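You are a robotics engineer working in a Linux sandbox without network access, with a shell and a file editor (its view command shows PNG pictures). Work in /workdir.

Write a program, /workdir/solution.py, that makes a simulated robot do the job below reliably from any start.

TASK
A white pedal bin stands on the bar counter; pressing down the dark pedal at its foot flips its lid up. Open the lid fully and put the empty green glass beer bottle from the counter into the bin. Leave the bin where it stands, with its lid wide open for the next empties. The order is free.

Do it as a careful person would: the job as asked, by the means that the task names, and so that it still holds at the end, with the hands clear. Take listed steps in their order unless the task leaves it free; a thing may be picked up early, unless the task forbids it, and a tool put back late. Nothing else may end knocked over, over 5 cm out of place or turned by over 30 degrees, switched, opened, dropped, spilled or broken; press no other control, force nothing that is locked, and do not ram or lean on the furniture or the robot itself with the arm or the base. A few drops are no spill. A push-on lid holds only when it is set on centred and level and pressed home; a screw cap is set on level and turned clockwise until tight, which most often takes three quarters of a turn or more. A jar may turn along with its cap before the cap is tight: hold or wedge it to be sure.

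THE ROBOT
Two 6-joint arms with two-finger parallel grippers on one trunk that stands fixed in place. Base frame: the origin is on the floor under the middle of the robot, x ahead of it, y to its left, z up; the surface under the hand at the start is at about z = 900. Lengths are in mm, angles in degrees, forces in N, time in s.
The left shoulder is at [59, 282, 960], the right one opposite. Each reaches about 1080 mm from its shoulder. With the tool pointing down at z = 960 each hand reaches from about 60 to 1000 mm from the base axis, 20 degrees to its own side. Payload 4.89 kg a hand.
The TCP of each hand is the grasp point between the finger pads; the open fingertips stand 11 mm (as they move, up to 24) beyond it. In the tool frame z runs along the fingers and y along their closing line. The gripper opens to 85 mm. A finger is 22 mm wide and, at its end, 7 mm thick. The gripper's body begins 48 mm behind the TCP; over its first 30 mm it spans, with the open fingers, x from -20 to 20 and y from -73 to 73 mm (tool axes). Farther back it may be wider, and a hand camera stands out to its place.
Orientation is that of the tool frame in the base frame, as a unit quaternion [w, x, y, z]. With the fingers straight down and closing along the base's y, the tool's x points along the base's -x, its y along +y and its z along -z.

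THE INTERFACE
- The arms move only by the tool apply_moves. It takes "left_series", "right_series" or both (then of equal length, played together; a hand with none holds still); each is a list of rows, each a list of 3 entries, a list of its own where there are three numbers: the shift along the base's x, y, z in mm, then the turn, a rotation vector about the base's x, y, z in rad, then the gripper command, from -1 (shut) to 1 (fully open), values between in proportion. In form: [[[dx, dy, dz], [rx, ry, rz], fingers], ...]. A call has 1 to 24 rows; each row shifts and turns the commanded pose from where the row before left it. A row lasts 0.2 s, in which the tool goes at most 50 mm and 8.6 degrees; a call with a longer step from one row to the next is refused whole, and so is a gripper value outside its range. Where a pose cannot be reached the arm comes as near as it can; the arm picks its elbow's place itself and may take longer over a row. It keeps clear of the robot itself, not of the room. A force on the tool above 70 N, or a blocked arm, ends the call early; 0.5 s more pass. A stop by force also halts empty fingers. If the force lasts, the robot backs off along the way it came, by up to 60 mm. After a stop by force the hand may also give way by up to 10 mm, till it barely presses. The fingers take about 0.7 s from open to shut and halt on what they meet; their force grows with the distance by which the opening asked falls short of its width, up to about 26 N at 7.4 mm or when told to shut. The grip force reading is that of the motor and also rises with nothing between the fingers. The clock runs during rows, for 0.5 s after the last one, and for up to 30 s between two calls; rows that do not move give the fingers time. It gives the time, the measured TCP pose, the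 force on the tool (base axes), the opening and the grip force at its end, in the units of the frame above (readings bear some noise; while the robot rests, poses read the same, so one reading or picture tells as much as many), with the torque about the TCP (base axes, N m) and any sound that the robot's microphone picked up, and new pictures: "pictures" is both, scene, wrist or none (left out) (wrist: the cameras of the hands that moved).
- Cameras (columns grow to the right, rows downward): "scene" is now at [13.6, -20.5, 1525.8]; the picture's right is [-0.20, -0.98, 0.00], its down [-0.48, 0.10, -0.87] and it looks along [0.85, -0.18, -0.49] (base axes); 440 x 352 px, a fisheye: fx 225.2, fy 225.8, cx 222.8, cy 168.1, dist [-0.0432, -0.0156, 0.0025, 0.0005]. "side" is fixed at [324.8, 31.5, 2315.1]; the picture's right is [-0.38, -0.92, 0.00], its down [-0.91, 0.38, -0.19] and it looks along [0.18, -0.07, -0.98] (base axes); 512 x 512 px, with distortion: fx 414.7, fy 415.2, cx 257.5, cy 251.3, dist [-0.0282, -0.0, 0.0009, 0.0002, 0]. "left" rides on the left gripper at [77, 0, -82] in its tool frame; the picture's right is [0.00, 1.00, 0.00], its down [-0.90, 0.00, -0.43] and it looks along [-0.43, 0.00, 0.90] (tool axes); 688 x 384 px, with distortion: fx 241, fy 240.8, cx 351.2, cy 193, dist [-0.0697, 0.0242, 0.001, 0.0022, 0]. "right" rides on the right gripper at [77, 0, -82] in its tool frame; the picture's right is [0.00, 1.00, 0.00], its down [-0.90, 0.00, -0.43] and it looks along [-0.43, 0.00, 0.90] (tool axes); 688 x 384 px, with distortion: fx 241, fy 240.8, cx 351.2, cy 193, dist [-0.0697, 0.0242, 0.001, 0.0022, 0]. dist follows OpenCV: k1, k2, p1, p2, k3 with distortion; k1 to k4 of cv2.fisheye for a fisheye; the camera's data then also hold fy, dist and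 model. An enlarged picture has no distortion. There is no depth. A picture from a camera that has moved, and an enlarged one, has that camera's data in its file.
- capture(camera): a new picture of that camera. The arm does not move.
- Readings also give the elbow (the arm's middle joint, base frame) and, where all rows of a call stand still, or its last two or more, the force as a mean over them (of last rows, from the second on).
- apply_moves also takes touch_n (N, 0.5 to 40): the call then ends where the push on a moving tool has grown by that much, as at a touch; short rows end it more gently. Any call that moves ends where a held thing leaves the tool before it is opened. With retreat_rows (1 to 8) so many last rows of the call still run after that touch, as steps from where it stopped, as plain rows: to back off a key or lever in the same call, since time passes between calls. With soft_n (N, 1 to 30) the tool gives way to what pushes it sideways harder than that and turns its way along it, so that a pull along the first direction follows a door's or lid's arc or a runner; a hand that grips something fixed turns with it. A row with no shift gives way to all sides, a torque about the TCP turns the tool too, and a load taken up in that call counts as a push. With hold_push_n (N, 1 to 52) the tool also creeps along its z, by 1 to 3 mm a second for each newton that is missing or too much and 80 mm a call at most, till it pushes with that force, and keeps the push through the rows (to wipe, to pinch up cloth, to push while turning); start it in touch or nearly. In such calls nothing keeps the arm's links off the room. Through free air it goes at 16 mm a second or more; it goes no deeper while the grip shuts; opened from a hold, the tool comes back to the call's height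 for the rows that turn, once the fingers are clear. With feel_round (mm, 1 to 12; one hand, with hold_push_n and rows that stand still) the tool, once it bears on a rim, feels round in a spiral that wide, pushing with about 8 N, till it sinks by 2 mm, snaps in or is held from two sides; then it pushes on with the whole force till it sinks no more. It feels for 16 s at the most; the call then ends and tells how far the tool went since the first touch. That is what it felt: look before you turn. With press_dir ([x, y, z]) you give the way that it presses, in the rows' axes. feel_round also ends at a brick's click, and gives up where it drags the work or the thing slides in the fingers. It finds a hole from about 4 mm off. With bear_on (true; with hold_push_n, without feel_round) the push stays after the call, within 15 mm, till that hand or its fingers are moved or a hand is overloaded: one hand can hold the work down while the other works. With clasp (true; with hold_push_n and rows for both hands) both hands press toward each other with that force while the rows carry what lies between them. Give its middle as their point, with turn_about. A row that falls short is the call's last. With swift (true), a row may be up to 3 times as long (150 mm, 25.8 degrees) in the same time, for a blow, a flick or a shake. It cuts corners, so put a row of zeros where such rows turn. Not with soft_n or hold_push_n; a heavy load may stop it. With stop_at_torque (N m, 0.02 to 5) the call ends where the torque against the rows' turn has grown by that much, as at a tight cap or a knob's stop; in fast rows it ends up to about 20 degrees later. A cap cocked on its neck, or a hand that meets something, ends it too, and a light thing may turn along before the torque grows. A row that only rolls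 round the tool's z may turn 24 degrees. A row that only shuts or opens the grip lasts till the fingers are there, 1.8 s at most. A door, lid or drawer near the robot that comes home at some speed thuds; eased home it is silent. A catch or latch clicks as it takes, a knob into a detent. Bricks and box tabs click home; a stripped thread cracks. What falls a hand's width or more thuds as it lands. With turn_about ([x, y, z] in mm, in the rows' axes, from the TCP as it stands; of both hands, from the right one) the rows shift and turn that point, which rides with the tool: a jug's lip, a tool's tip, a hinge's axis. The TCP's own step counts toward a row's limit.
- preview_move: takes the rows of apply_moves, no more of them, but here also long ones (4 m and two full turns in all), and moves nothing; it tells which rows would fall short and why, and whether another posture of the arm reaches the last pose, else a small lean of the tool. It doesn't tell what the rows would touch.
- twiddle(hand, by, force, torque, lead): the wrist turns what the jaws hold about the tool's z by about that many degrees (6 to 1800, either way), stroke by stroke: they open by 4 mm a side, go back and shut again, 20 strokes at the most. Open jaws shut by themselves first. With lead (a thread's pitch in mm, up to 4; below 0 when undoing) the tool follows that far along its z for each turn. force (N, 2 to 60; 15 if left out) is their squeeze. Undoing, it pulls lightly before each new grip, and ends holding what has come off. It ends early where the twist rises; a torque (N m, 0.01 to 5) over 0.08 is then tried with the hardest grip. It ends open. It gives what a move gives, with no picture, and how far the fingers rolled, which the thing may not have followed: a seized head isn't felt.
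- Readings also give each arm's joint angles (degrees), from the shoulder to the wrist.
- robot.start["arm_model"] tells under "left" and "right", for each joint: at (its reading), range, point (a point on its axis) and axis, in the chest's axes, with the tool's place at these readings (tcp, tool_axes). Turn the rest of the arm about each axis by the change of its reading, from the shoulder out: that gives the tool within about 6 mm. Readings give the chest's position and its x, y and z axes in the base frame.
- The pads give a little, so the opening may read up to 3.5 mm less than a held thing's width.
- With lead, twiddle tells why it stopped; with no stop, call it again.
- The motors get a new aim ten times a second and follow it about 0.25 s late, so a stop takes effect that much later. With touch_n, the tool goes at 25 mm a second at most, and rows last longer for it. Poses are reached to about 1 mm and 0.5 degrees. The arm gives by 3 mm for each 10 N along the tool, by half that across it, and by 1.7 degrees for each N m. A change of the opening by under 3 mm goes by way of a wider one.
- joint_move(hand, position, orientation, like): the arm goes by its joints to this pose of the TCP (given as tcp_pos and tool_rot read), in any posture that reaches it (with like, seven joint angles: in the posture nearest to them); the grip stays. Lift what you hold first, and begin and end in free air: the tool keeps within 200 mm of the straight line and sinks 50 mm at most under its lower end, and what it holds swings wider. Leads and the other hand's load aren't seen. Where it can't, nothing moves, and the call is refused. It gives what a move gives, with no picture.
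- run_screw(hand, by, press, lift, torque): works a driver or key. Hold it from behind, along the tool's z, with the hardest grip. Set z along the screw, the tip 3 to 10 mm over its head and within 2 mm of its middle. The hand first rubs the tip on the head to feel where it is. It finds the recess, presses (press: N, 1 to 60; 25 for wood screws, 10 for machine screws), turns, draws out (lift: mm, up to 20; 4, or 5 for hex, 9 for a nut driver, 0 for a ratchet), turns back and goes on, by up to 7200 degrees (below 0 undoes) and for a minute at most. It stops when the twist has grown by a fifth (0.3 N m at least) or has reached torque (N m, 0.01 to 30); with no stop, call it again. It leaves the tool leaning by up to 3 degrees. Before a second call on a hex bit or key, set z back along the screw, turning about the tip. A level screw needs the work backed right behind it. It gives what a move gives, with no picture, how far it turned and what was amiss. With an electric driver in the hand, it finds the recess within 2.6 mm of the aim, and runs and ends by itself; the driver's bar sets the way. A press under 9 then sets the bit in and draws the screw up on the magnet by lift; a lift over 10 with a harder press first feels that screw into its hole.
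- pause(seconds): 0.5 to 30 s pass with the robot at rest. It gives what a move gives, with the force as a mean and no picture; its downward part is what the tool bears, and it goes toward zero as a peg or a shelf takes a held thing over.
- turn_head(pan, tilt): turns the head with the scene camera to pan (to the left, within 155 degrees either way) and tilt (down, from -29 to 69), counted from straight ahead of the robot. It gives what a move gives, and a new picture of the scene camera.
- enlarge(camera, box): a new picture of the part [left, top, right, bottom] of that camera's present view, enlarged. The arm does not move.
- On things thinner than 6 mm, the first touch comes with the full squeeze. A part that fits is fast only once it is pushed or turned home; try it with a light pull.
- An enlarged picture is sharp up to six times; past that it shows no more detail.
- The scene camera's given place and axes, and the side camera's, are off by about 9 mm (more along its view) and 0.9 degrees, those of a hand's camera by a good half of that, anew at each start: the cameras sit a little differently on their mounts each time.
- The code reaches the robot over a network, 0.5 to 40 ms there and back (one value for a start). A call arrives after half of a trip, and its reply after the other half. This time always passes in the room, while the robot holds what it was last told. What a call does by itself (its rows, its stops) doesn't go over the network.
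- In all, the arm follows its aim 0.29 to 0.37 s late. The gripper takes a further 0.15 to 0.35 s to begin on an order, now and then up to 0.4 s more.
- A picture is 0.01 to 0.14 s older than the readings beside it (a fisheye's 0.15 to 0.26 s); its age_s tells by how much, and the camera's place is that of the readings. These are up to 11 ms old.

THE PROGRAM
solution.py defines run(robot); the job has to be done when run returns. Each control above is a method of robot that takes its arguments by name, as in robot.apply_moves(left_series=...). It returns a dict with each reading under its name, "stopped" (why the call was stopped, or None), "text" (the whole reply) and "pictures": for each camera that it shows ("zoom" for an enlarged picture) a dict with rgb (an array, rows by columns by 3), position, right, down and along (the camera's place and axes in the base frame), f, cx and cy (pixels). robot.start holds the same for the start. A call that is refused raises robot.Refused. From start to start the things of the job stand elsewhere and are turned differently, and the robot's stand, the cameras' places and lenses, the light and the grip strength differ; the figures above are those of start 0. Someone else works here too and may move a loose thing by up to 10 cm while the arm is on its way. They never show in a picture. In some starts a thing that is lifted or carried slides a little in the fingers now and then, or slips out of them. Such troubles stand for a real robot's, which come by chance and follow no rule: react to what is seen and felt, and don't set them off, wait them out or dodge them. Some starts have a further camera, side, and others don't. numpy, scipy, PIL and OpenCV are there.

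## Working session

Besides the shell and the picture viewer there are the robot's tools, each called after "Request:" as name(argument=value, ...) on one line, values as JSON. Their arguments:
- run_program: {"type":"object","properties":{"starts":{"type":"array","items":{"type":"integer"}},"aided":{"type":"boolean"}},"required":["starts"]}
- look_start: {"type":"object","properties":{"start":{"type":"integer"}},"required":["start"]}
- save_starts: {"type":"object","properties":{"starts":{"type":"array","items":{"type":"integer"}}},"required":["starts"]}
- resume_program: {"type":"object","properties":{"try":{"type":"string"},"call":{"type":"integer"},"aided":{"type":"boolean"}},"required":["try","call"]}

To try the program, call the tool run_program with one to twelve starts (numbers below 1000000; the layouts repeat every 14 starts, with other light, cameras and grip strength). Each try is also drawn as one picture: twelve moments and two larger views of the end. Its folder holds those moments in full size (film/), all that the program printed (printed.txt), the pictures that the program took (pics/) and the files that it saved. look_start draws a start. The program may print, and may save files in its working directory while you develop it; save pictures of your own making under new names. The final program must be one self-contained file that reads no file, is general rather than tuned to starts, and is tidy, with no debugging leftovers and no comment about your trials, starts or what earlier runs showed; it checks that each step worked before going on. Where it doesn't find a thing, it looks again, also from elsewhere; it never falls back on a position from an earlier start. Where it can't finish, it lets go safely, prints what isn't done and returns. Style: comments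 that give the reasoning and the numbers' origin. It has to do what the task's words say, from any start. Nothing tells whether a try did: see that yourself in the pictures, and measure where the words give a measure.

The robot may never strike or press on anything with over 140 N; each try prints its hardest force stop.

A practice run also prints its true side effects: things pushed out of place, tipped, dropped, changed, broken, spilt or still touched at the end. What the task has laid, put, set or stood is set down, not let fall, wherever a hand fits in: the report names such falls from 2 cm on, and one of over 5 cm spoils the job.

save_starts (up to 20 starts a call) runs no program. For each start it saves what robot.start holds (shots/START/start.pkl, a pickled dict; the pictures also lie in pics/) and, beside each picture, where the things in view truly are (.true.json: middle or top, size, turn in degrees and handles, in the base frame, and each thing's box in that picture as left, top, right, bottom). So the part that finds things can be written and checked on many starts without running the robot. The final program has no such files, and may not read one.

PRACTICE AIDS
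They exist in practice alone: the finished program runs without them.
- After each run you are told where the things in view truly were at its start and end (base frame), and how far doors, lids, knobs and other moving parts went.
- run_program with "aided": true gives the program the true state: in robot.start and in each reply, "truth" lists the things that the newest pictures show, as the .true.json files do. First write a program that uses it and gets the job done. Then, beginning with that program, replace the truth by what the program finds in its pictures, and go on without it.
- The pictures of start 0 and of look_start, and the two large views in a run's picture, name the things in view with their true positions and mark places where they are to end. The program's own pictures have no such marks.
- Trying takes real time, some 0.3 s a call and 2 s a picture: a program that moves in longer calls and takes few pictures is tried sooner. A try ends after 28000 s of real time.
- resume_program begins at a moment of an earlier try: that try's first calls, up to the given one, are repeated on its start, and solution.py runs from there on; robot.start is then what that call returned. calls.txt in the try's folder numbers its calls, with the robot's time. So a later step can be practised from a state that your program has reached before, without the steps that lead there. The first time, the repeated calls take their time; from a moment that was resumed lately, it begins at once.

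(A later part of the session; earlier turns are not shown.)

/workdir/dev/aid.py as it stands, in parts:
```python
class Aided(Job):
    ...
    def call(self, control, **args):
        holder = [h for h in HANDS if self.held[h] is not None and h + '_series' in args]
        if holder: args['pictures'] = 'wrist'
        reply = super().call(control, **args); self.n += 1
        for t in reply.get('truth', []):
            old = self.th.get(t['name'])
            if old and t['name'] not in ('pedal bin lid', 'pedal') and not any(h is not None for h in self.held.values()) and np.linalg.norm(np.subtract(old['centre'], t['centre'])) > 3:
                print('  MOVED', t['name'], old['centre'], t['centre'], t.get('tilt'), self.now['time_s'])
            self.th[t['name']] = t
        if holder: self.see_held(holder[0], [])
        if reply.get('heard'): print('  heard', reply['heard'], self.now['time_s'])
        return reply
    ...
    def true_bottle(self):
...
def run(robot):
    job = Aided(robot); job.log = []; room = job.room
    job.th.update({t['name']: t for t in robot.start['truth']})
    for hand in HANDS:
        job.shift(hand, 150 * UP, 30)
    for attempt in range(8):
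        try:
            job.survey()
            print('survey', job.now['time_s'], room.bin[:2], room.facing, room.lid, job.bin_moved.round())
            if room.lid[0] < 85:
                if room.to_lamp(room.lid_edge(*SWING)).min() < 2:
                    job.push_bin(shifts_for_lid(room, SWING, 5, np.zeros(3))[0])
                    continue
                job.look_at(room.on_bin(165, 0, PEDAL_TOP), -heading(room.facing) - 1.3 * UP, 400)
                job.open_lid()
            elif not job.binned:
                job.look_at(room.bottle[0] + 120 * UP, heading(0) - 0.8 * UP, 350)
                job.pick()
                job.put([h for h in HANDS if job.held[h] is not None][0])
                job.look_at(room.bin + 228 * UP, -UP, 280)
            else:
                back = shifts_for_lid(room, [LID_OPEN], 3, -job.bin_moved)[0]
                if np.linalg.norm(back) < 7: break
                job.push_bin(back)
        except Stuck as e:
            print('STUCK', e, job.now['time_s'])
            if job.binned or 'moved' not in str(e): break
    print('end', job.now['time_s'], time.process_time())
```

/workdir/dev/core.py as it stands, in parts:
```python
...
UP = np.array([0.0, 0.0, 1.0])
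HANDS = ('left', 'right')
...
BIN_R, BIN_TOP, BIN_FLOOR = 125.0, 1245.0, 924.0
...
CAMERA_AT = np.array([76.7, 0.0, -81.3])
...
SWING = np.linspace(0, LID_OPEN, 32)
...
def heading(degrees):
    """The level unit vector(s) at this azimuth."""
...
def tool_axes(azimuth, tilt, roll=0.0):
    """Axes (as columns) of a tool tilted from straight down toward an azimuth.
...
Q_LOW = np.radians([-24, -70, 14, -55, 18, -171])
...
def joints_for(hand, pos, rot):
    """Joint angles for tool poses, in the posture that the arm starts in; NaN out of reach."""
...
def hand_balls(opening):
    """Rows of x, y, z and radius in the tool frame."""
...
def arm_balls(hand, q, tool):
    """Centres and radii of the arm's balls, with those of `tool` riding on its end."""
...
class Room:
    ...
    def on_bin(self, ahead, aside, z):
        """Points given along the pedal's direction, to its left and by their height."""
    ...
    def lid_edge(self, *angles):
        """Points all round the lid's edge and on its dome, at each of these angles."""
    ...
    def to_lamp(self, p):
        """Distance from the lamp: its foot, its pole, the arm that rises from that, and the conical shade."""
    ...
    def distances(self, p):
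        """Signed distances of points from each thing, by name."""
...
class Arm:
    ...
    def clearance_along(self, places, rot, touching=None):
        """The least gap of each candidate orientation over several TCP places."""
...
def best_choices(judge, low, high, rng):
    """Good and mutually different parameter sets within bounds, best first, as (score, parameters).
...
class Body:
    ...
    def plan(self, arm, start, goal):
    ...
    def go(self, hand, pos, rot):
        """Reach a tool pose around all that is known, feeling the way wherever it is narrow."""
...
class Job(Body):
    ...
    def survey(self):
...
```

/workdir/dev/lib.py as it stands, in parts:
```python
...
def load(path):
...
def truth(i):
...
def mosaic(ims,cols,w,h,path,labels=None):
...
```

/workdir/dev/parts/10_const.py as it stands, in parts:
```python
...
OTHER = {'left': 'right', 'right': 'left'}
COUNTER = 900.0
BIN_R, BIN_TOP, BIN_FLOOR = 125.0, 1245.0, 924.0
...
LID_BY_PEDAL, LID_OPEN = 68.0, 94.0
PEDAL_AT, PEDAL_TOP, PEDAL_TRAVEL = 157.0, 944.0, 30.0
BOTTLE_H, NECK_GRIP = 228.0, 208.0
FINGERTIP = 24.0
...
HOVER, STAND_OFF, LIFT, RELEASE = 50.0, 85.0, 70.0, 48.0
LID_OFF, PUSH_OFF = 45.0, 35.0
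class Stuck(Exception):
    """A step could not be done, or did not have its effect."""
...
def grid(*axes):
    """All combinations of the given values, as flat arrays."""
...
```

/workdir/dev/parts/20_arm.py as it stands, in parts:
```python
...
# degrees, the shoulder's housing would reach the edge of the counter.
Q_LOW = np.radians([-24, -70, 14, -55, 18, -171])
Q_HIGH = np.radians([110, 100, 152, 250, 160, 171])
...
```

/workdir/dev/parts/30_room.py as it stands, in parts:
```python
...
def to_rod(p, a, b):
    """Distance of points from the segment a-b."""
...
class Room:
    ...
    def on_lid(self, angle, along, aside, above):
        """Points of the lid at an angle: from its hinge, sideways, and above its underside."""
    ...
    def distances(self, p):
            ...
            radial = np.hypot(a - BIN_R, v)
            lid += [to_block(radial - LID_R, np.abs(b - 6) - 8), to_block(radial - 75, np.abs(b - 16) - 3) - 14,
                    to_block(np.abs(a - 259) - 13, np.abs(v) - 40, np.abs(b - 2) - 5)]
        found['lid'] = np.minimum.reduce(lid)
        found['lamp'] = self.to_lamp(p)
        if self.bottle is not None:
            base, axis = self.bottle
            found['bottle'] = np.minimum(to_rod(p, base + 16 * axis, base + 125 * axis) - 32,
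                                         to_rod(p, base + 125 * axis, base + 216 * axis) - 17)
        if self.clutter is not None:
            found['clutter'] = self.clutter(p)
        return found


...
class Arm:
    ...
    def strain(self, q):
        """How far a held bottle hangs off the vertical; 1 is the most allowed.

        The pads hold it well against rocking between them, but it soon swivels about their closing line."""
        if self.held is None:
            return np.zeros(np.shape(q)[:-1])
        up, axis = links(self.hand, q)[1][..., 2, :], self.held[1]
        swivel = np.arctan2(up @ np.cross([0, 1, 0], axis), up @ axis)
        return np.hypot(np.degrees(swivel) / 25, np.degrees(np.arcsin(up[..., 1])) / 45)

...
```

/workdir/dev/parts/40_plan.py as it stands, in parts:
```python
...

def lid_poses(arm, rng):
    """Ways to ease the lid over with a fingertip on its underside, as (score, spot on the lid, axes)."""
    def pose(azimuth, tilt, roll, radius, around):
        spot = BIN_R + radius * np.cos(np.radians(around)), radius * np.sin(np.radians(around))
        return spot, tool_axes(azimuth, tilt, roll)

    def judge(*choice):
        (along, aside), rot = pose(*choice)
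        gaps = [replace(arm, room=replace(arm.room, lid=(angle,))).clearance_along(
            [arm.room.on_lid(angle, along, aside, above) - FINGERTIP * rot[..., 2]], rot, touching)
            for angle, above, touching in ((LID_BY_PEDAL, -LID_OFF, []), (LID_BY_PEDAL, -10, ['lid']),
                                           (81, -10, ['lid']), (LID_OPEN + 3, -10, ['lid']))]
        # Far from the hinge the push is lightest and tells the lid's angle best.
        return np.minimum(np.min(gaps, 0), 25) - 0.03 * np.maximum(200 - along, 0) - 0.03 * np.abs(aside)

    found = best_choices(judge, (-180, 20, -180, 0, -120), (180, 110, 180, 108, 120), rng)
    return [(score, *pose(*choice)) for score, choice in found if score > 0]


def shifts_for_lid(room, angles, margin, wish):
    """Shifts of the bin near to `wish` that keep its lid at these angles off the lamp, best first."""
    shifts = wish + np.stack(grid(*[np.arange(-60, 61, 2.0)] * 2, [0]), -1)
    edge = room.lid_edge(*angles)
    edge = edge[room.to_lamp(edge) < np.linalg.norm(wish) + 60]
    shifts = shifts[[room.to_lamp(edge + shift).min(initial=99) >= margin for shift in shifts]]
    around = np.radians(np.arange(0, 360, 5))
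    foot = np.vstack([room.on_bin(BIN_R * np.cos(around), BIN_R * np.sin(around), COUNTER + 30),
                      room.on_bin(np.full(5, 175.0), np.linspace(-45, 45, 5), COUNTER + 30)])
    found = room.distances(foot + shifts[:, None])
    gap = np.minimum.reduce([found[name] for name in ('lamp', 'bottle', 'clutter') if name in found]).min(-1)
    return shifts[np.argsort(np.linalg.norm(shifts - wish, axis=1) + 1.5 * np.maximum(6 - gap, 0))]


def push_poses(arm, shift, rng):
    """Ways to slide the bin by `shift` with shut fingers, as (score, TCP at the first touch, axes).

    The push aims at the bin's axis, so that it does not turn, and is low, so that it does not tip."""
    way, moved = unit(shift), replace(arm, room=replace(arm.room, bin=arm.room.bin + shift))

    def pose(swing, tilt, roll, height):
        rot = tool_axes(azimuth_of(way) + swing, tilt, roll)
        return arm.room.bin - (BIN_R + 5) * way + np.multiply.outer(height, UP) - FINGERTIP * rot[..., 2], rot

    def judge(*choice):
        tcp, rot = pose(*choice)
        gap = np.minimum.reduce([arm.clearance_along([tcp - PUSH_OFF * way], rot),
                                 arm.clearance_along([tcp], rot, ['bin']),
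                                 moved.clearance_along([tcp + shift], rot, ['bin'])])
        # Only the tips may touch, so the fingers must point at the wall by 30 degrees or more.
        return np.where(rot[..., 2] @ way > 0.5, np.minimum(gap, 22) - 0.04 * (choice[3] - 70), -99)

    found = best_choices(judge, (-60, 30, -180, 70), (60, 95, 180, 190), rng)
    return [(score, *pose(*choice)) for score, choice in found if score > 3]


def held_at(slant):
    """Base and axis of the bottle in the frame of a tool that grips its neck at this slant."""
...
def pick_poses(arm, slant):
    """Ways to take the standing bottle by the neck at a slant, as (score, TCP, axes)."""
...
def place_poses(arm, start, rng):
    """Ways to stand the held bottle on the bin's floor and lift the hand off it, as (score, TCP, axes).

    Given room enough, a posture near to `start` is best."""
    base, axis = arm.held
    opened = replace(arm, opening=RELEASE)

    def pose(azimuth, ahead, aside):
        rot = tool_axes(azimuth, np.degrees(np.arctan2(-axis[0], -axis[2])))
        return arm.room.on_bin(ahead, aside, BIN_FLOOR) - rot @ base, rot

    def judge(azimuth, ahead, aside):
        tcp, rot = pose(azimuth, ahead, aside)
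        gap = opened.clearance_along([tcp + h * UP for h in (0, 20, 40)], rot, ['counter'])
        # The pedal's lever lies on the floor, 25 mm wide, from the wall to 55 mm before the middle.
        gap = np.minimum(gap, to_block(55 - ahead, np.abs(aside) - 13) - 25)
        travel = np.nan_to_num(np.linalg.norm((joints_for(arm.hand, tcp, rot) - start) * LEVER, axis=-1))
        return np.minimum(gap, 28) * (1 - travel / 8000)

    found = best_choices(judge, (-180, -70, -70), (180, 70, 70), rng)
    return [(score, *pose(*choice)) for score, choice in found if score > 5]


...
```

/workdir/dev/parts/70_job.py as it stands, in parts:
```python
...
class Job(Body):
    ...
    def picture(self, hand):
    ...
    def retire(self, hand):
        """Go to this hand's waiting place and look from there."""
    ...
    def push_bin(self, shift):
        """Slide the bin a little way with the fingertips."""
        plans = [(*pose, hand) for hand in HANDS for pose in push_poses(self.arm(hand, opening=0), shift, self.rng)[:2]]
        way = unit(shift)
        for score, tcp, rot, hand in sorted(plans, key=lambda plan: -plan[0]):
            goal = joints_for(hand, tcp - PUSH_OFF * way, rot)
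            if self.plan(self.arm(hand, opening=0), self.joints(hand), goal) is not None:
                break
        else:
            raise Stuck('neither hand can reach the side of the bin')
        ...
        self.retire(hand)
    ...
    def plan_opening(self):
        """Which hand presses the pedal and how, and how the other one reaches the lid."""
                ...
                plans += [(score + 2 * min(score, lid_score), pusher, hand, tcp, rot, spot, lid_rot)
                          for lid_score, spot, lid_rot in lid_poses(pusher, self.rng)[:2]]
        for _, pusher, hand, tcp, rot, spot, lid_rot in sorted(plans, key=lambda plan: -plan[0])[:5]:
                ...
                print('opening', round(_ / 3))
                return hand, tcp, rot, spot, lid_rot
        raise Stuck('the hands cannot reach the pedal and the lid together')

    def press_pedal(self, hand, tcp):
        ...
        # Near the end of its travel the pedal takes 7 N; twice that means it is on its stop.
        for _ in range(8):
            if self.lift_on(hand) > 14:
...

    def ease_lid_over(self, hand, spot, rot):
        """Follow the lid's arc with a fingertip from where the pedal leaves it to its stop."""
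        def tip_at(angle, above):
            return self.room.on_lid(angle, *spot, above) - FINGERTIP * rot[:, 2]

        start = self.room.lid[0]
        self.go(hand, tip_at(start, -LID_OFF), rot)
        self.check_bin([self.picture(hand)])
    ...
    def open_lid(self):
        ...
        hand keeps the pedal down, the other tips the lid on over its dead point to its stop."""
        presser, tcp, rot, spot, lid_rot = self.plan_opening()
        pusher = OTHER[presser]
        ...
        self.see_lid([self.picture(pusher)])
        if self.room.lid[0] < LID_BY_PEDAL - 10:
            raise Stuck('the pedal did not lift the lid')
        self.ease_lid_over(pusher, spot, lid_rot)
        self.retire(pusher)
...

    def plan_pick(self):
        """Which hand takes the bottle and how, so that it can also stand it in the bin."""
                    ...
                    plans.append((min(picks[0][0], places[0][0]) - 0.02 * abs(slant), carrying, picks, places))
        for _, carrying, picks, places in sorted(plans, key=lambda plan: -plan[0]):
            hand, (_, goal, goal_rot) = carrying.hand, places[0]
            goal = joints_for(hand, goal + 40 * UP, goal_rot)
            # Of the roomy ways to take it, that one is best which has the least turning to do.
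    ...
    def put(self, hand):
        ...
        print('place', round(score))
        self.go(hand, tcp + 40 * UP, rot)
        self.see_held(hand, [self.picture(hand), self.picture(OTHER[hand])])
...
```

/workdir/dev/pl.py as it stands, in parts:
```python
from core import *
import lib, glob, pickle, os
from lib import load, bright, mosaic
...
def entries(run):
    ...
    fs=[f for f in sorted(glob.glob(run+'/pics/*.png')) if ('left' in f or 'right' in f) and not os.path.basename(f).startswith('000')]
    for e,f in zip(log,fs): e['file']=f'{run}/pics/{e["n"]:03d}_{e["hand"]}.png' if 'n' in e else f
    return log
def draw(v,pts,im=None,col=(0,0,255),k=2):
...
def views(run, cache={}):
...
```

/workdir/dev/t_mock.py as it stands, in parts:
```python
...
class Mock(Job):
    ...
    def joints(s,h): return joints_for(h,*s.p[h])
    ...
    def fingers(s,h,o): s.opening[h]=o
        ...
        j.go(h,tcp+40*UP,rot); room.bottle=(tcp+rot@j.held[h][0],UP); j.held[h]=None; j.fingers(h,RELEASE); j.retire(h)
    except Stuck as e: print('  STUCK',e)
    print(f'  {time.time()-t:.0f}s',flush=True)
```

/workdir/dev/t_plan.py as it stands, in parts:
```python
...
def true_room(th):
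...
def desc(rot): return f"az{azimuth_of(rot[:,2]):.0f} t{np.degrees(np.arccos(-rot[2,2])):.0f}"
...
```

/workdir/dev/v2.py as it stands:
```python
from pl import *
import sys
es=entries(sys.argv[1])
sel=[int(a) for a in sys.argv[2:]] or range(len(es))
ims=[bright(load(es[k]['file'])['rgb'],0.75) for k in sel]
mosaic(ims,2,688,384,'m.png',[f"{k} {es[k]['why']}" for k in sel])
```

```bash
cd /workdir/dev; python - <<'E'
s=open('pl.py').read()
s=s.replace("for e,f in zip(log,fs): e['file']=f'{run}/pics/{e[\"n\"]:03d}_","for k,(e,f) in enumerate(zip(log,fs)): e['file']=f'{run}/pics/{e[\"n\"]+k+1:03d}_")
open('pl.py','w').write(s)
E
python v2.py 019_start11 0 1 2 -5 -3 -1
```

```text
Traceback (most recent call last):
  File "/workdir/dev/v2.py", line 5, in <module>
    ims=[bright(load(es[k]['file'])['rgb'],0.75) for k in sel]
                ~~~~^^^^^^^^^^^^^^^
  File "/workdir/dev/lib.py", line 3, in load
    p=json.load(open(path.replace('.png','.json')))
                ~~~~^^^^^^^^^^^^^^^^^^^^^^^^^^^^^^
FileNotFoundError: [Errno 2] No such file or directory: '/workdir/runs/019_start11/pics/060_left.json'
```

View /workdir/dev/m.png

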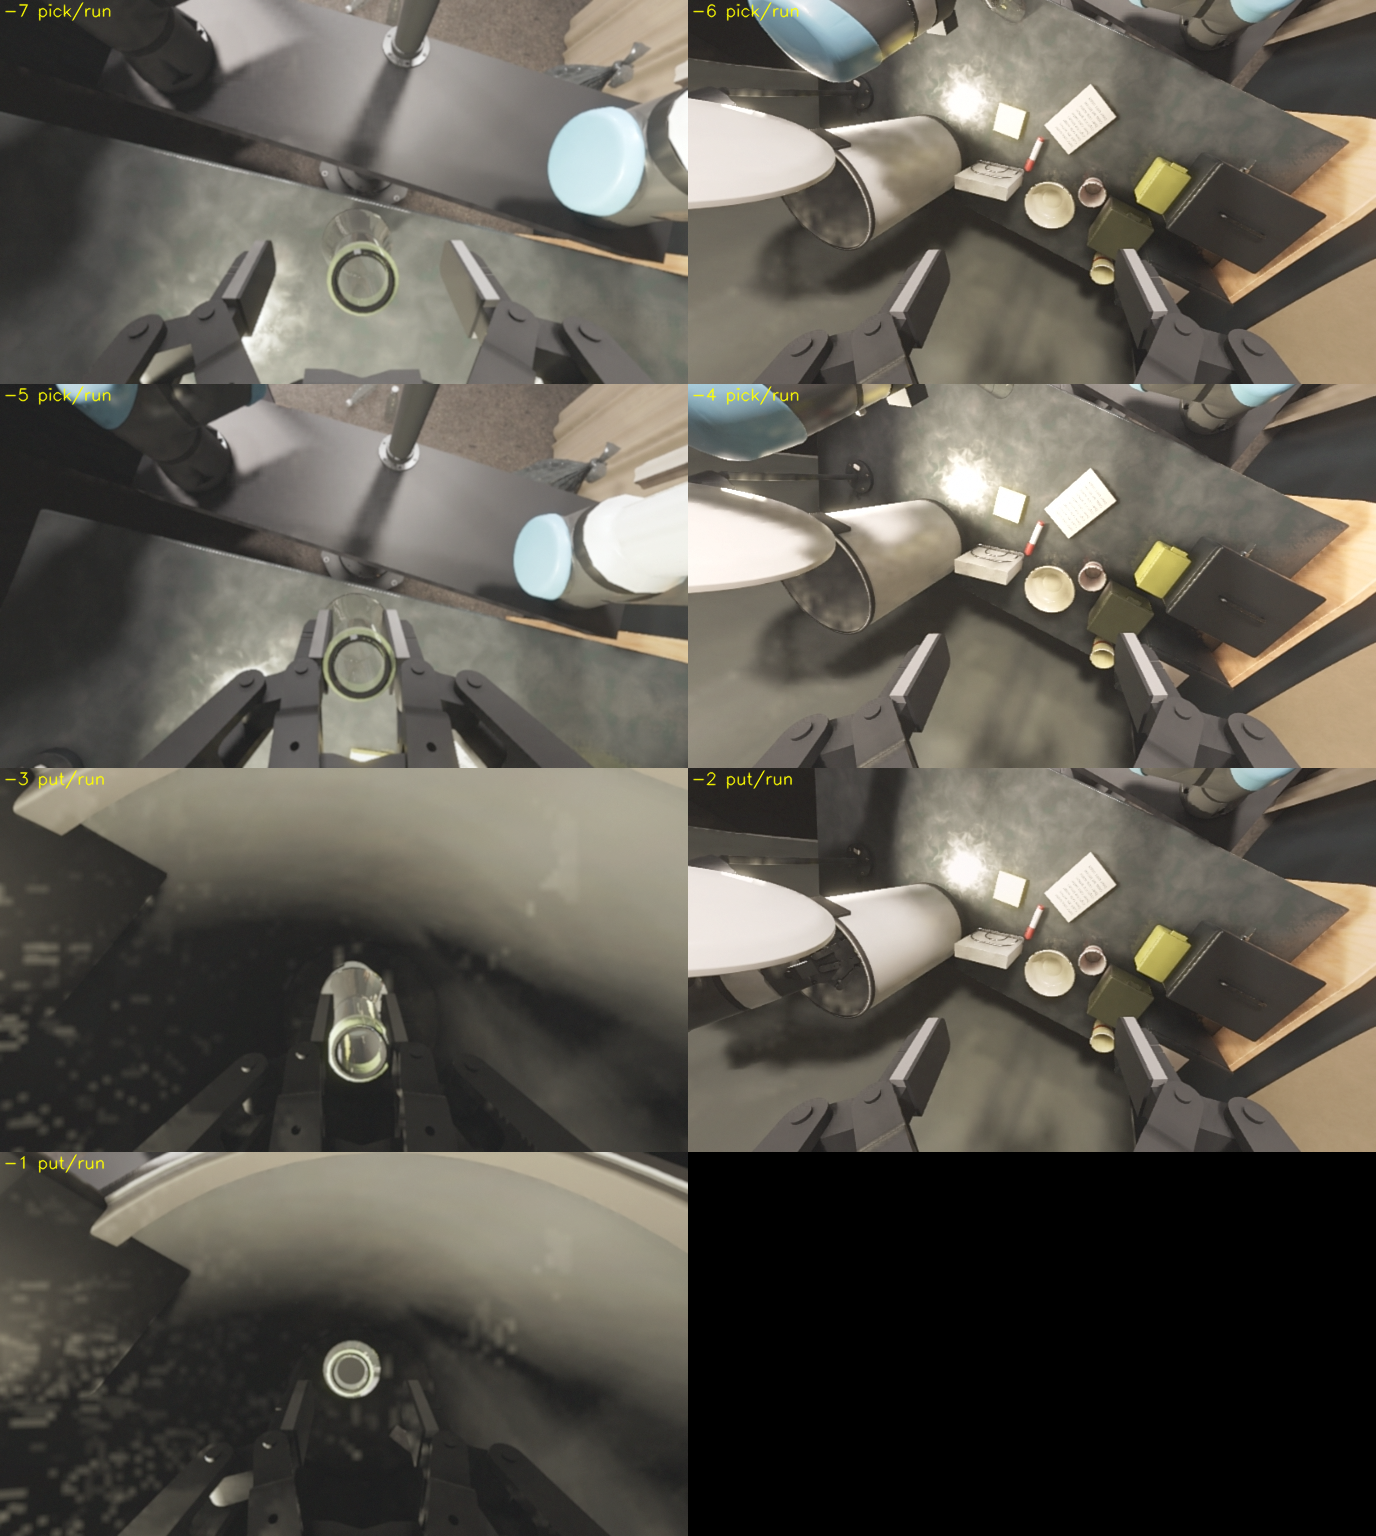

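```bash
cd /workdir/dev; python - <<'E'
s=open('pl.py').read()
a=s.index("    for k,(e,f) in enumerate"); b=s.index("    return log")
s=s[:a]+'''    it=iter(fs)
    for e in log:
        for f in it:
            if e['hand'] in f.split('/')[-1] and np.linalg.norm(json.load(open(f[:-3]+'json'))['position']-e['pose'][0]-e['pose'][1]@CAMERA_AT)<4: e['file']=f; break
'''+s[b:]
s=s.replace("import lib, glob","import json, lib, glob")
open('pl.py','w').write(s)
E
python v2.py 019_start11 0 2 -5 -3 && echo ok
```

```text
ok
```

View /workdir/dev/m.png

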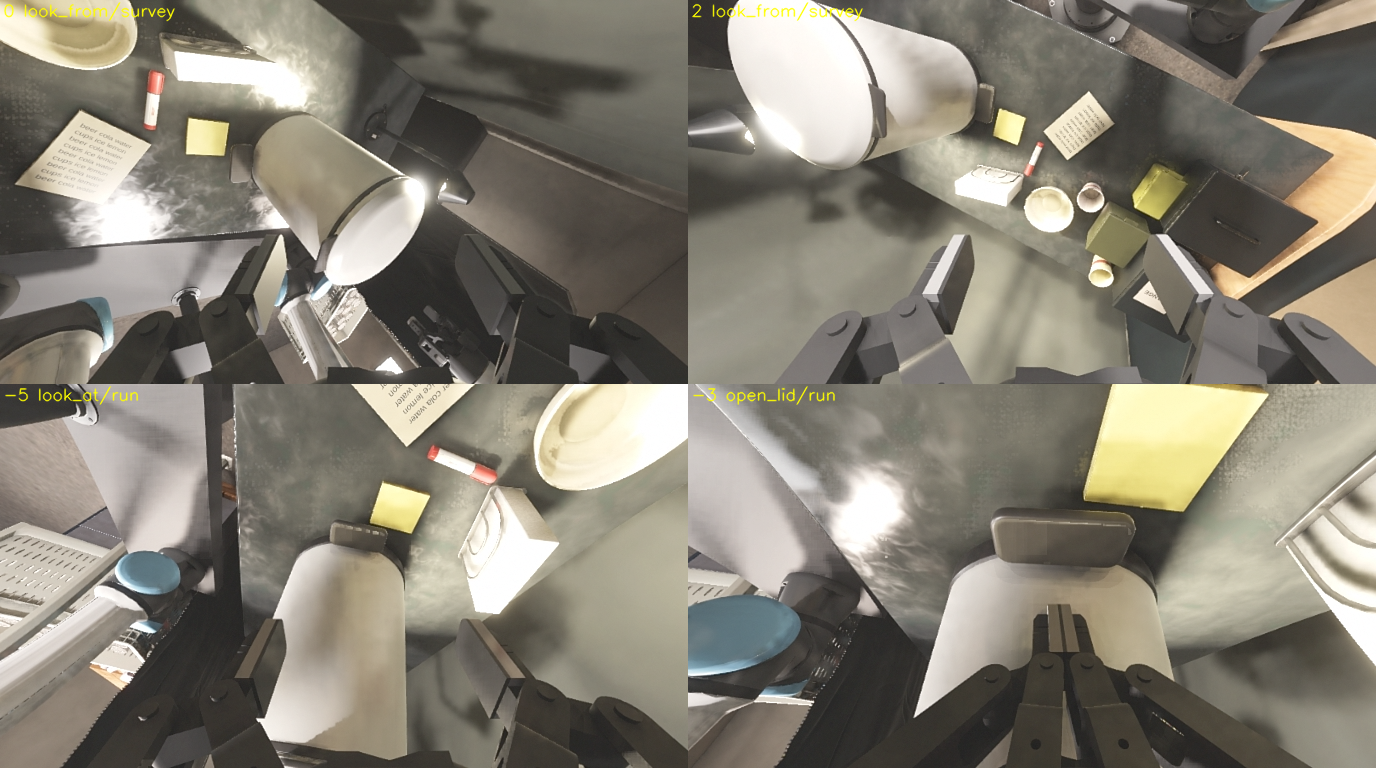

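```bash
cd /workdir/dev; cat > t_pl.py <<'E'
import core
from t_mock import *
core.Q_LOW[2]=np.radians(8)
def best(j,room,hand,grip,hs,lean=0,rel=40):
    arm=j.arm(hand,room=replace(room,bottle=None),opening=rel)
    def pose(az,slant,ahead,aside,rock):
        rot=tool_axes(az,slant); rot=Rotation.from_rotvec(heading(az)*np.radians(rock)[...,None]).as_matrix()@rot
        return room.on_bin(ahead,aside,BIN_FLOOR+grip),rot
    def judge(*c):
        tcp,rot=pose(*c)
        return np.minimum(arm.clearance_along([tcp+h*UP for h in hs],rot,['counter']),117-31-np.hypot(c[2],c[3]))
    s,c=best_choices(judge,(-180,-60,-85,-85,-lean),(180,60,85,85,lean),j.rng)[0]
    tcp,rot=pose(*c); q=joints_for(hand,tcp,rot); p,r=arm_balls(hand,q,hand_balls(rel)); f=room.distances(p)
    return f'{s:.0f} {c.round()} q3 {np.degrees(q[2]):.0f} '+str({k:(int((v-r).argmin()),round((v-r).min())) for k,v in f.items() if (v-r).min()<25})
for shift in ((20,3),(20,25),(20,40)):
  room=true_room(truth(1)); room.bin=room.bin+np.r_[shift,0]; j=Mock(room); j.survey(); room.lid=(94,); print(shift,room.to_lamp(room.lid_edge(*SWING)).min().round(1),room.to_lamp(room.lid_edge(94)).min().round(1))
  for grip,hs,lean in ((202,(0,12),0),(202,(0,12),6),(216,(0,12),0)):
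    for hand in HANDS: print('  ',grip,hs,lean,hand,best(j,room,hand,grip,hs,lean))
E
python t_pl.py
```

```text
(20, 3) 3.6 11.3
   202 (0, 12) 0 left 5 [-57.  39. -56.   4.   0.] q3 15 {'bin': (25, 5)}
   202 (0, 12) 0 right -3 [ 85. -22.  -1.  52.   0.] q3 26 {'bin': (24, 1), 'lid': (11, 8), 'lamp': (10, -3)}
   202 (0, 12) 6 left 7 [136. -37. -15. -30.  -4.] q3 15 {'bin': (32, 7)}
   202 (0, 12) 6 right -0 [ 89. -31. -15.  52.   2.] q3 24 {'bin': (31, 0), 'lamp': (10, 0)}
   216 (0, 12) 0 left 8 [-43.  42. -34. -30.   0.] q3 16 {'bin': (32, 8)}
   216 (0, 12) 0 right 6 [ 88. -26. -12.  49.   0.] q3 22 {'bin': (24, 6), 'lid': (11, 14), 'lamp': (10, 6)}
(20, 25) 5.3 5.3
   202 (0, 12) 0 left 15 [128. -34. -41.  -3.   0.] q3 16 {'bin': (31, 15)}
   202 (0, 12) 0 right 6 [ 99. -29. -15.  30.   0.] q3 24 {'bin': (27, 6), 'lid': (11, 19), 'lamp': (9, 6)}
   202 (0, 12) 6 left 14 [124. -34. -34.  -4.  -1.] q3 16 {'bin': (31, 14)}
   202 (0, 12) 6 right 6 [ 96. -29. -22.  47.   2.] q3 25 {'bin': (27, 6), 'lid': (11, 14), 'lamp': (10, 7)}
   216 (0, 12) 0 left 19 [136. -36. -32. -19.   0.] q3 16 {'bin': (31, 19)}
   216 (0, 12) 0 right 12 [ 97. -33. -31.  39.   0.] q3 25 {'bin': (27, 12), 'lid': (11, 18), 'lamp': (10, 12)}
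(20, 40) 7.6 7.6
   202 (0, 12) 0 left 18 [121. -33. -34.  -5.   0.] q3 17 {'bin': (31, 18)}
   202 (0, 12) 0 right 10 [104. -30. -22.  22.   0.] q3 26 {'bin': (31, 10), 'lid': (11, 12), 'lamp': (9, 10)}
   202 (0, 12) 6 left 19 [132. -31. -36.  -3.   3.] q3 16 {'bin': (31, 20)}
   202 (0, 12) 6 right 10 [ 97. -29. -23.  36.  -0.] q3 24 {'bin': (31, 10), 'lid': (11, 11), 'lamp': (9, 11)}
   216 (0, 12) 0 left 21 [169. -35.  15. -43.   0.] q3 18 {'bin': (31, 21)}
   216 (0, 12) 0 right 14 [104. -32. -27.  21.   0.] q3 23 {'bin': (27, 15), 'lid': (11, 15), 'lamp': (9, 14)}
```

```bash
cd /workdir/dev; python - <<'E'
from pl import *
from lib import hit
for run in ('018_start0','019_start0','018_start5','019_start1'):
    es=entries(run)
    for k,e in enumerate(es):
        if 'open_lid' in e['why']: t=e['truth']; print(run,k,e['why'],t['pedal bin']['centre'],t['pedal bin']['tilt'],t['pedal bin lid']['centre'],t['pedal bin lid']['now'],t['pedal bin lid']['pivot'],t.get('pedal',{}).get('centre'))
ims=[]
for run,k in (('019_start0',13),('019_start1',7),('019_start8',7),('019_start1',13)):
    e=views(run)[k]; v=e['v']; im=draw(v,np.array([[0,0,0.]]),k=1)
    for x,c in ((800,(0,0,255)),(850,(0,255,0)),(900,(255,0,0)),(950,(0,255,255))): draw(v,np.array([[x,y,900.] for y in range(-500,500,20)]),im,c,k=1)
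    ims.append(im)
mosaic(ims,2,688,384,'m.png')
E
```

```text
018_start0 15 open_lid/run [730.0, -75.0, 1072.0] 0 [731.0, -75.0, 1263.0] -0.0 [605.0, -88.0, 1249.0] [879.0, -59.0, 939.0]
018_start0 16 open_lid/run [730.0, -75.0, 1072.0] 0 [731.0, -75.0, 1263.0] -0.0 [605.0, -88.0, 1249.0] [879.0, -59.0, 939.0]
018_start0 17 open_lid/run [730.0, -75.0, 1072.0] 0 [639.0, -85.0, 1371.0] 68.2 [605.0, -88.0, 1249.0] [878.0, -60.0, 911.0]
018_start0 18 ease_lid_over/open_lid [730.0, -75.0, 1072.0] 0 [639.0, -85.0, 1371.0] 68.2 [605.0, -88.0, 1249.0] [878.0, -60.0, 911.0]
019_start0 15 open_lid/run [730.0, -75.0, 1072.0] 0 [731.0, -74.0, 1263.0] -0.0 [605.0, -88.0, 1249.0] [879.0, -59.0, 939.0]
019_start0 16 open_lid/run [730.0, -75.0, 1072.0] 0 [731.0, -74.0, 1263.0] -0.0 [605.0, -88.0, 1249.0] [879.0, -59.0, 939.0]
019_start0 17 open_lid/run [730.0, -75.0, 1072.0] 0 [639.0, -84.0, 1371.0] 68.2 [605.0, -88.0, 1249.0] [878.0, -59.0, 911.0]
019_start0 18 ease_lid_over/open_lid [730.0, -75.0, 1072.0] 0 [639.0, -84.0, 1371.0] 68.2 [605.0, -88.0, 1249.0] [878.0, -59.0, 911.0]
018_start5 15 open_lid/run [725.0, -54.0, 1072.0] 0 [726.0, -54.0, 1263.0] -0.0 [600.0, -59.0, 1249.0] [874.0, -50.0, 939.0]
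018_start5 16 open_lid/run [725.0, -54.0, 1072.0] 0 [726.0, -54.0, 1263.0] -0.0 [600.0, -59.0, 1249.0] [874.0, -50.0, 939.0]
018_start5 17 open_lid/run [725.0, -54.0, 1072.0] 0 [633.0, -57.0, 1371.0] 68.2 [600.0, -59.0, 1249.0] [873.0, -50.0, 911.0]
018_start5 18 ease_lid_over/open_lid [725.0, -54.0, 1072.0] 0 [633.0, -57.0, 1371.0] 68.2 [600.0, -59.0, 1249.0] [873.0, -50.0, 911.0]
019_start1 15 open_lid/run [822.0, -161.0, 1072.0] 0 [822.0, -160.0, 1263.0] -0.0 [827.0, -285.0, 1249.0] [816.0, -11.0, 939.0]
019_start1 16 open_lid/run [822.0, -161.0, 1072.0] 0 [822.0, -160.0, 1263.0] -0.0 [827.0, -285.0, 1249.0] [816.0, -11.0, 939.0]
019_start1 17 open_lid/run [822.0, -161.0, 1072.0] 0 [825.0, -252.0, 1371.0] 68.2 [827.0, -285.0, 1249.0] [816.0, -12.0, 911.0]
019_start1 18 ease_lid_over/open_lid [822.0, -161.0, 1072.0] 0 [825.0, -252.0, 1371.0] 68.2 [827.0, -285.0, 1249.0] [816.0, -12.0, 911.0]
```

View /workdir/dev/m.png

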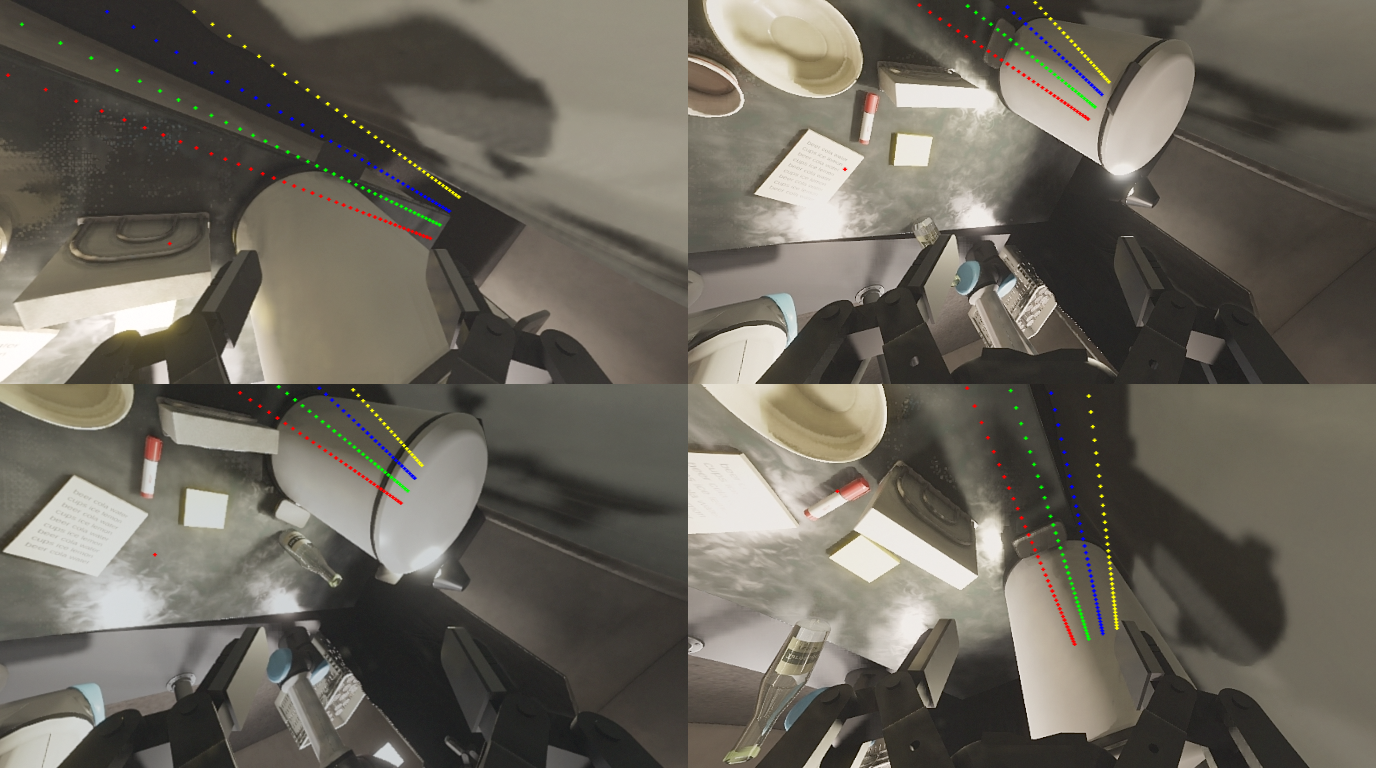

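```bash
cd /workdir/dev; python - <<'E'
s=open('parts/10_const.py').read()
s=s.replace("BOTTLE_H, NECK_GRIP = 228.0, 208.0","BOTTLE_H, NECK_GRIP = 228.0, 202.0\nSLANTS, SET_DOWN = (-35, -25, -12, 0, 15, 30), 18.0")
open('parts/10_const.py','w').write(s)
s=open('parts/20_arm.py').read()
s=s.replace("[-24, -70, 14, -55, 18, -171]","[-24, -70, 11, -55, 18, -171]")
open('parts/20_arm.py','w').write(s)
s=open('parts/30_room.py').read()
s=s.replace("np.degrees(swivel) / 25","np.degrees(swivel) / 22")
s=s.replace("to_rod(p, base + 125 * axis, base + 216 * axis) - 17)","to_rod(p, base + 125 * axis, base + 216 * axis) - 15)")
open('parts/30_room.py','w').write(s)
s=open('parts/40_plan.py').read()
a=s.index("def shifts_for_lid"); b=s.index("def push_poses")
s=s[:a]+'''def shift_near(room, wish, angles, margin):
    """The shift of the bin nearest to `wish` that leaves its lid, at these angles, `margin` off the lamp."""
    shifts = wish + np.stack(grid(*[np.arange(-50, 51, 2.0)] * 2, [0]), -1)

    def lamp_gaps(lid, moves):
        edge = room.lid_edge(*lid)
        edge = edge[room.to_lamp(edge) < np.linalg.norm(wish) + 60]
        return np.array([room.to_lamp(edge + move).min(initial=99) for move in moves])

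    shifts = shifts[lamp_gaps(angles, shifts) >= margin]
    for share in (0.33, 0.67):
        shifts = shifts[lamp_gaps(room.lid, share * shifts) >= min(lamp_gaps(room.lid, [0])[0] - 1, 1)]
    if not len(shifts):
        raise Stuck('there is no room for the lid near the place of the bin')
    around = np.radians(np.arange(0, 360, 5))
    foot = np.vstack([room.on_bin(BIN_R * np.cos(around), BIN_R * np.sin(around), COUNTER + 30),
                      room.on_bin(np.full(5, 175.0), np.linspace(-45, 45, 5), COUNTER + 30)])
    found = room.distances(foot + shifts[:, None])
    gap = np.minimum.reduce([found[name] for name in ('lamp', 'bottle', 'clutter') if name in found]).min(-1)
    # Its foot should keep off its neighbours, and off the counter's far edge.
    cost = np.linalg.norm(shifts - wish, axis=1) + 1.5 * np.maximum(4 - gap, 0) + 0.2 * (shifts - wish)[:, 0].clip(0)
    return shifts[np.argmin(cost)]


'''+s[b:]
s=s.replace("def lid_poses(arm, rng):","def lid_poses(arm, start, rng):")
s=s.replace("""((LID_BY_PEDAL, -LID_OFF, []), (LID_BY_PEDAL, -10, ['lid']),
                                           (81, -10, ['lid']), (LID_OPEN + 3, -10, ['lid']))]""","""[(start, -LID_OFF, [])] + [(a, -10, ['lid']) for a in np.linspace(start, LID_OPEN + 3, 4)]]""")
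s=s.replace("for h in (0, 20, 40)], rot, ['counter'])","for h in (0, SET_DOWN)], rot, ['counter'])")
s=s.replace("(-180, -70, -70), (180, 70, 70)","(-180, -75, -75), (180, 75, 75)")
open('parts/40_plan.py','w').write(s)

s=open('parts/70_job.py').read()
s=s.replace("in lid_poses(pusher, self.rng)[:2]]","in lid_poses(pusher, LID_BY_PEDAL, self.rng)[:2]]")
s=s.replace("return hand, tcp, rot, spot, lid_rot\n","return hand, tcp, rot\n")
s=s.replace('''    def ease_lid_over(self, hand, spot, rot):
        """Follow the lid's arc with a fingertip from where the pedal leaves it to its stop."""
        def tip_at(angle, above):
            return self.room.on_lid(angle, *spot, above) - FINGERTIP * rot[:, 2]

        start = self.room.lid[0]
''','''    def ease_lid_over(self, hand):
        """Follow the lid's arc with a fingertip from where the pedal leaves it to its stop."""
        def tip_at(angle, above):
            return self.room.on_lid(angle, *spot, above) - FINGERTIP * rot[:, 2]

        arm, start = self.arm(hand), self.room.lid[0]
        for _, spot, rot in lid_poses(arm, start, self.rng):
            if self.plan(arm, self.joints(hand), joints_for(hand, tip_at(start, -LID_OFF), rot)) is not None:
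                break
        else:
            raise Stuck('the free hand cannot reach the lid')
''')
s=s.replace("presser, tcp, rot, spot, lid_rot = self.plan_opening()","presser, tcp, rot = self.plan_opening()")
s=s.replace("< LID_BY_PEDAL - 10:","< 40:").replace("self.ease_lid_over(pusher, spot, lid_rot)","self.ease_lid_over(pusher)")
a=s.index("    def plan_pick"); b=s.index("        for _, carrying, picks, places in sorted")
s=s[:a]+'''    def carries(self, room):
        """For each hand and slant of the grip that can do both: the ways to take the bottle and to stand it in the bin."""
        plans = []
        for hand in HANDS:
            for slant in SLANTS:
                picks = pick_poses(self.arm(hand, room=room, opening=85), slant)
                carrying = self.arm(hand, room=replace(room, bottle=None), opening=30, held=held_at(slant))
                places = picks and place_poses(carrying, self.joints(hand), self.rng)
                if places:
                    plans.append((min(picks[0][0], places[0][0]) - 0.05 * abs(slant), carrying, picks, places))
        return sorted(plans, key=lambda plan: -plan[0])

    def shift_for_hand(self):
        """Where the bin stands too far off for a hand to get down into it: the small shift that helps most."""
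        def room_after(shift):
            return max((plan[0] for plan in self.carries(replace(self.room, bin=self.room.bin + shift))), default=0)

        if room_after(0) > 9:
            return None
        shifts = [shift_near(self.room, 28 * heading(a), self.room.lid, 3) for a in range(90, 271, 30)]
        return max((shift for shift in shifts if np.linalg.norm(self.bin_moved + shift) < 45), key=room_after, default=None)

    def plan_pick(self):
        """Which hand takes the bottle and how, so that it can also stand it in the bin."""
'''+s[b:]
s=s.replace("in sorted(plans, key=lambda plan: -plan[0]):\n            hand, (_, goal","in self.carries(self.room):\n            hand, (_, goal")
s=s.replace("goal + 40 * UP","goal + SET_DOWN * UP").replace("tcp + 40 * UP","tcp + SET_DOWN * UP")
open('parts/70_job.py','w').write(s)
s=open('aid.py').read()
s=s.replace("shifts_for_lid(room, SWING, 5, np.zeros(3))[0]","shift_near(room, np.zeros(3), SWING, 5)").replace("shifts_for_lid(room, [LID_OPEN], 3, -job.bin_moved)[0]","shift_near(room, -job.bin_moved, [LID_OPEN], 3)")
s=s.replace("""            elif not job.binned:
""","""            elif not job.binned:
                shift = job.shift_for_hand()
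                if shift is not None: job.push_bin(shift); continue
""").replace("if job.binned or 'moved' not in str(e): break","""if job.binned or not ('moved' in str(e) or 'slipped' in str(e)): break
            for hand in HANDS: job.fingers(hand, 85); job.picture(hand); job.shift(hand, 60 * UP, 10); job.picture(hand)
            room.bottle = job.true_bottle()
            if job.th['empty beer bottle']['tilt'] > 20: job.survey(); break
            for hand in HANDS: job.retire(hand)""").replace("range(8)","range(10)")
s=s.replace("if old and t['name'] not in ('pedal bin lid', 'pedal') and","if old and t['name'] not in ('pedal bin lid', 'pedal') and sys._getframe(2).f_code.co_name != 'retire' and")
open('aid.py','w').write(s)
s=open('t_mock.py').read()
a=s.index("        j.survey()\n        presser"); b=s.index("    except Stuck as e: print('  STUCK'")
s=s[:a]+'''        j.survey()
        def push(sh): print('  shift',sh[:2],[round(p[0][0]) if p else 0 for p in (push_poses(j.arm(h,opening=0),sh,j.rng) for h in HANDS)]); room.bin=room.bin+sh; j.bin_moved=j.bin_moved+sh
        if room.to_lamp(room.lid_edge(*SWING)).min() < 2: push(shift_near(room, np.zeros(3), SWING, 5))
        presser,tcp,rot=j.plan_opening(); pusher=OTHER[presser]; print('  open',presser,desc(rot))
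        room.lid=(94,)
        sh=j.shift_for_hand()
        if sh is not None: push(sh)
        h,rot=j.plan_pick(); neck=room.bottle[0]+NECK_GRIP*UP
        j.go(h,neck-STAND_OFF*rot[:,2],rot); j.p[h]=(neck+LIFT*UP,rot); j.held[h]=(-NECK_GRIP*rot[2],rot[2]); room.bottle=None
        sc,tcp,rot=place_poses(j.arm(h),j.joints(h),j.rng)[0]; print('  place',round(sc),desc(rot))
        j.go(h,tcp+SET_DOWN*UP,rot); room.bottle=(tcp+rot@j.held[h][0],UP); j.held[h]=None; j.fingers(h,RELEASE); j.retire(h)
        if np.linalg.norm(j.bin_moved)>7: push(shift_near(room, -j.bin_moved, [LID_OPEN], 3)); print('  left',j.bin_moved)
'''+s[b:]
open('t_mock.py','w').write(s)
E
./build.sh aid.py; (python t_mock.py 0 1 2 3 4 5 6 > o1.txt 2>&1 &) ; python t_mock.py 7 8 9 10 11 12 13 > o2.txt 2>&1; sleep 25; cat o1.txt o2.txt | tr '\n' '|' | sed 's/|layout/\nlayout/g; s/  */ /g'
```

```text
layout 0| shift [ 2. 10.] [9, 22]|opening 16| open left az-98 t48| route left len 1136 clear 23 strain 0.56 1.8s|pick left 23 -35.0 -174.0| place 25 az-105 t35| route left len 1104 clear 25 strain 0.56 2.3s| shift [ -2. -10.] [22, 8]| left [0. 0. 0.]| 20s
layout 1| shift [22. 4.] [22, 22]|opening 24| open left az-88 t29| shift [-6. 28.24871131] [0, 22]| route left len 960 clear 15 strain 0.70 3.0s|pick left 13 -35.0 174.0| place 14 az-62 t35| route left len 944 clear 16 strain 0.73 1.4s| route left len 1080 clear 15 strain 0.00 1.3s| shift [ -2. -32.24871131] [22, 19]| left [14. 0. 0.]| 41s
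layout 2|opening 24| open right az7 t29| route left len 696 clear 14 strain 0.63 2.1s|pick left 24 30.0 -96.0| place 26 az-91 t30| route left len 712 clear 14 strain 0.62 1.5s| 17s
layout 3| shift [-6. 22.] [0, 22]|opening 23| open right az17 t35| route right len 744 clear 39 strain 0.67 2.3s|pick right 25 -0.0 0.0| place 27 az-180 t0| route right len 648 clear 32 strain 0.86 1.1s| shift [ 6. -22.] [22, 22]| left [0. 0. 0.]| 26s
layout 4|opening 22| open right az-40 t51| route left len 1168 clear 31 strain 0.73 3.2s|pick left 25 -25.0 -12.0| place 26 az32 t25| route left len 768 clear 29 strain 0.76 1.7s| 19s
layout 5| shift [-2. 32.] [0, 22]|opening 17| open left az-103 t41| route left len 1184 clear 23 strain 0.58 2.4s|pick left 25 -25.0 -96.0| place 26 az-117 t25| route left len 1128 clear 22 strain 0.59 1.2s| shift [ 2. -32.] [19, 18]| left [0. 0. 0.]| 19s
layout 7|opening 24| open right az-7 t32| route right len 952 clear 34 strain 0.70 2.7s|pick right 26 15.0 -144.0| place 26 az-59 t15| route right len 784 clear 30 strain 0.68 2.2s| 19s
layout 8| shift [ 2. 12.] [0, 22]|opening 22| open left az-55 t38| route left len 776 clear 29 strain 0.79 1.6s|pick left 25 -25.0 -60.0| place 26 az-47 t25| route left len 784 clear 26 strain 0.74 1.6s| shift [ -2. -12.] [19, 13]| left [0. 0. 0.]| 18s
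layout 9|opening 20| open right az66 t48| route left len 808 clear 35 strain 0.69 2.3s|pick left 25 -12.0 -96.0| place 26 az-54 t12| route left len 696 clear 31 strain 0.77 1.6s| 20s
layout 10|opening 24| open right az7 t29| route right len 904 clear 38 strain 0.57 1.6s|pick right 25 -25.0 -84.0| place 26 az-77 t25| route right len 880 clear 38 strain 0.59 1.4s| 16s
layout 11| shift [-16. 14.] [0, 6]|opening 23| open left az-81 t36| route right len 1272 clear 22 strain 0.55 3.4s|pick right 15 -35.0 126.0| place 15 az-71 t35| route right len 1248 clear 22 strain 0.57 2.2s| shift [ 0. -4.] [22, 20]| left [-16. 10. 0.]| 22s
layout 12|opening 21| open left az-48 t38| route left len 648 clear 37 strain 0.76 1.6s|pick left 25 -12.0 -180.0| place 27 az-59 t12| route left len 624 clear 33 strain 0.77 1.3s| 17s
layout 13|opening 23| open left az8 t29| route left len 680 clear 23 strain 0.65 2.1s|pick left 25 -25.0 -90.0| place 27 az-91 t25| route left len 672 clear 14 strain 0.67 2.4s| 16s|
```

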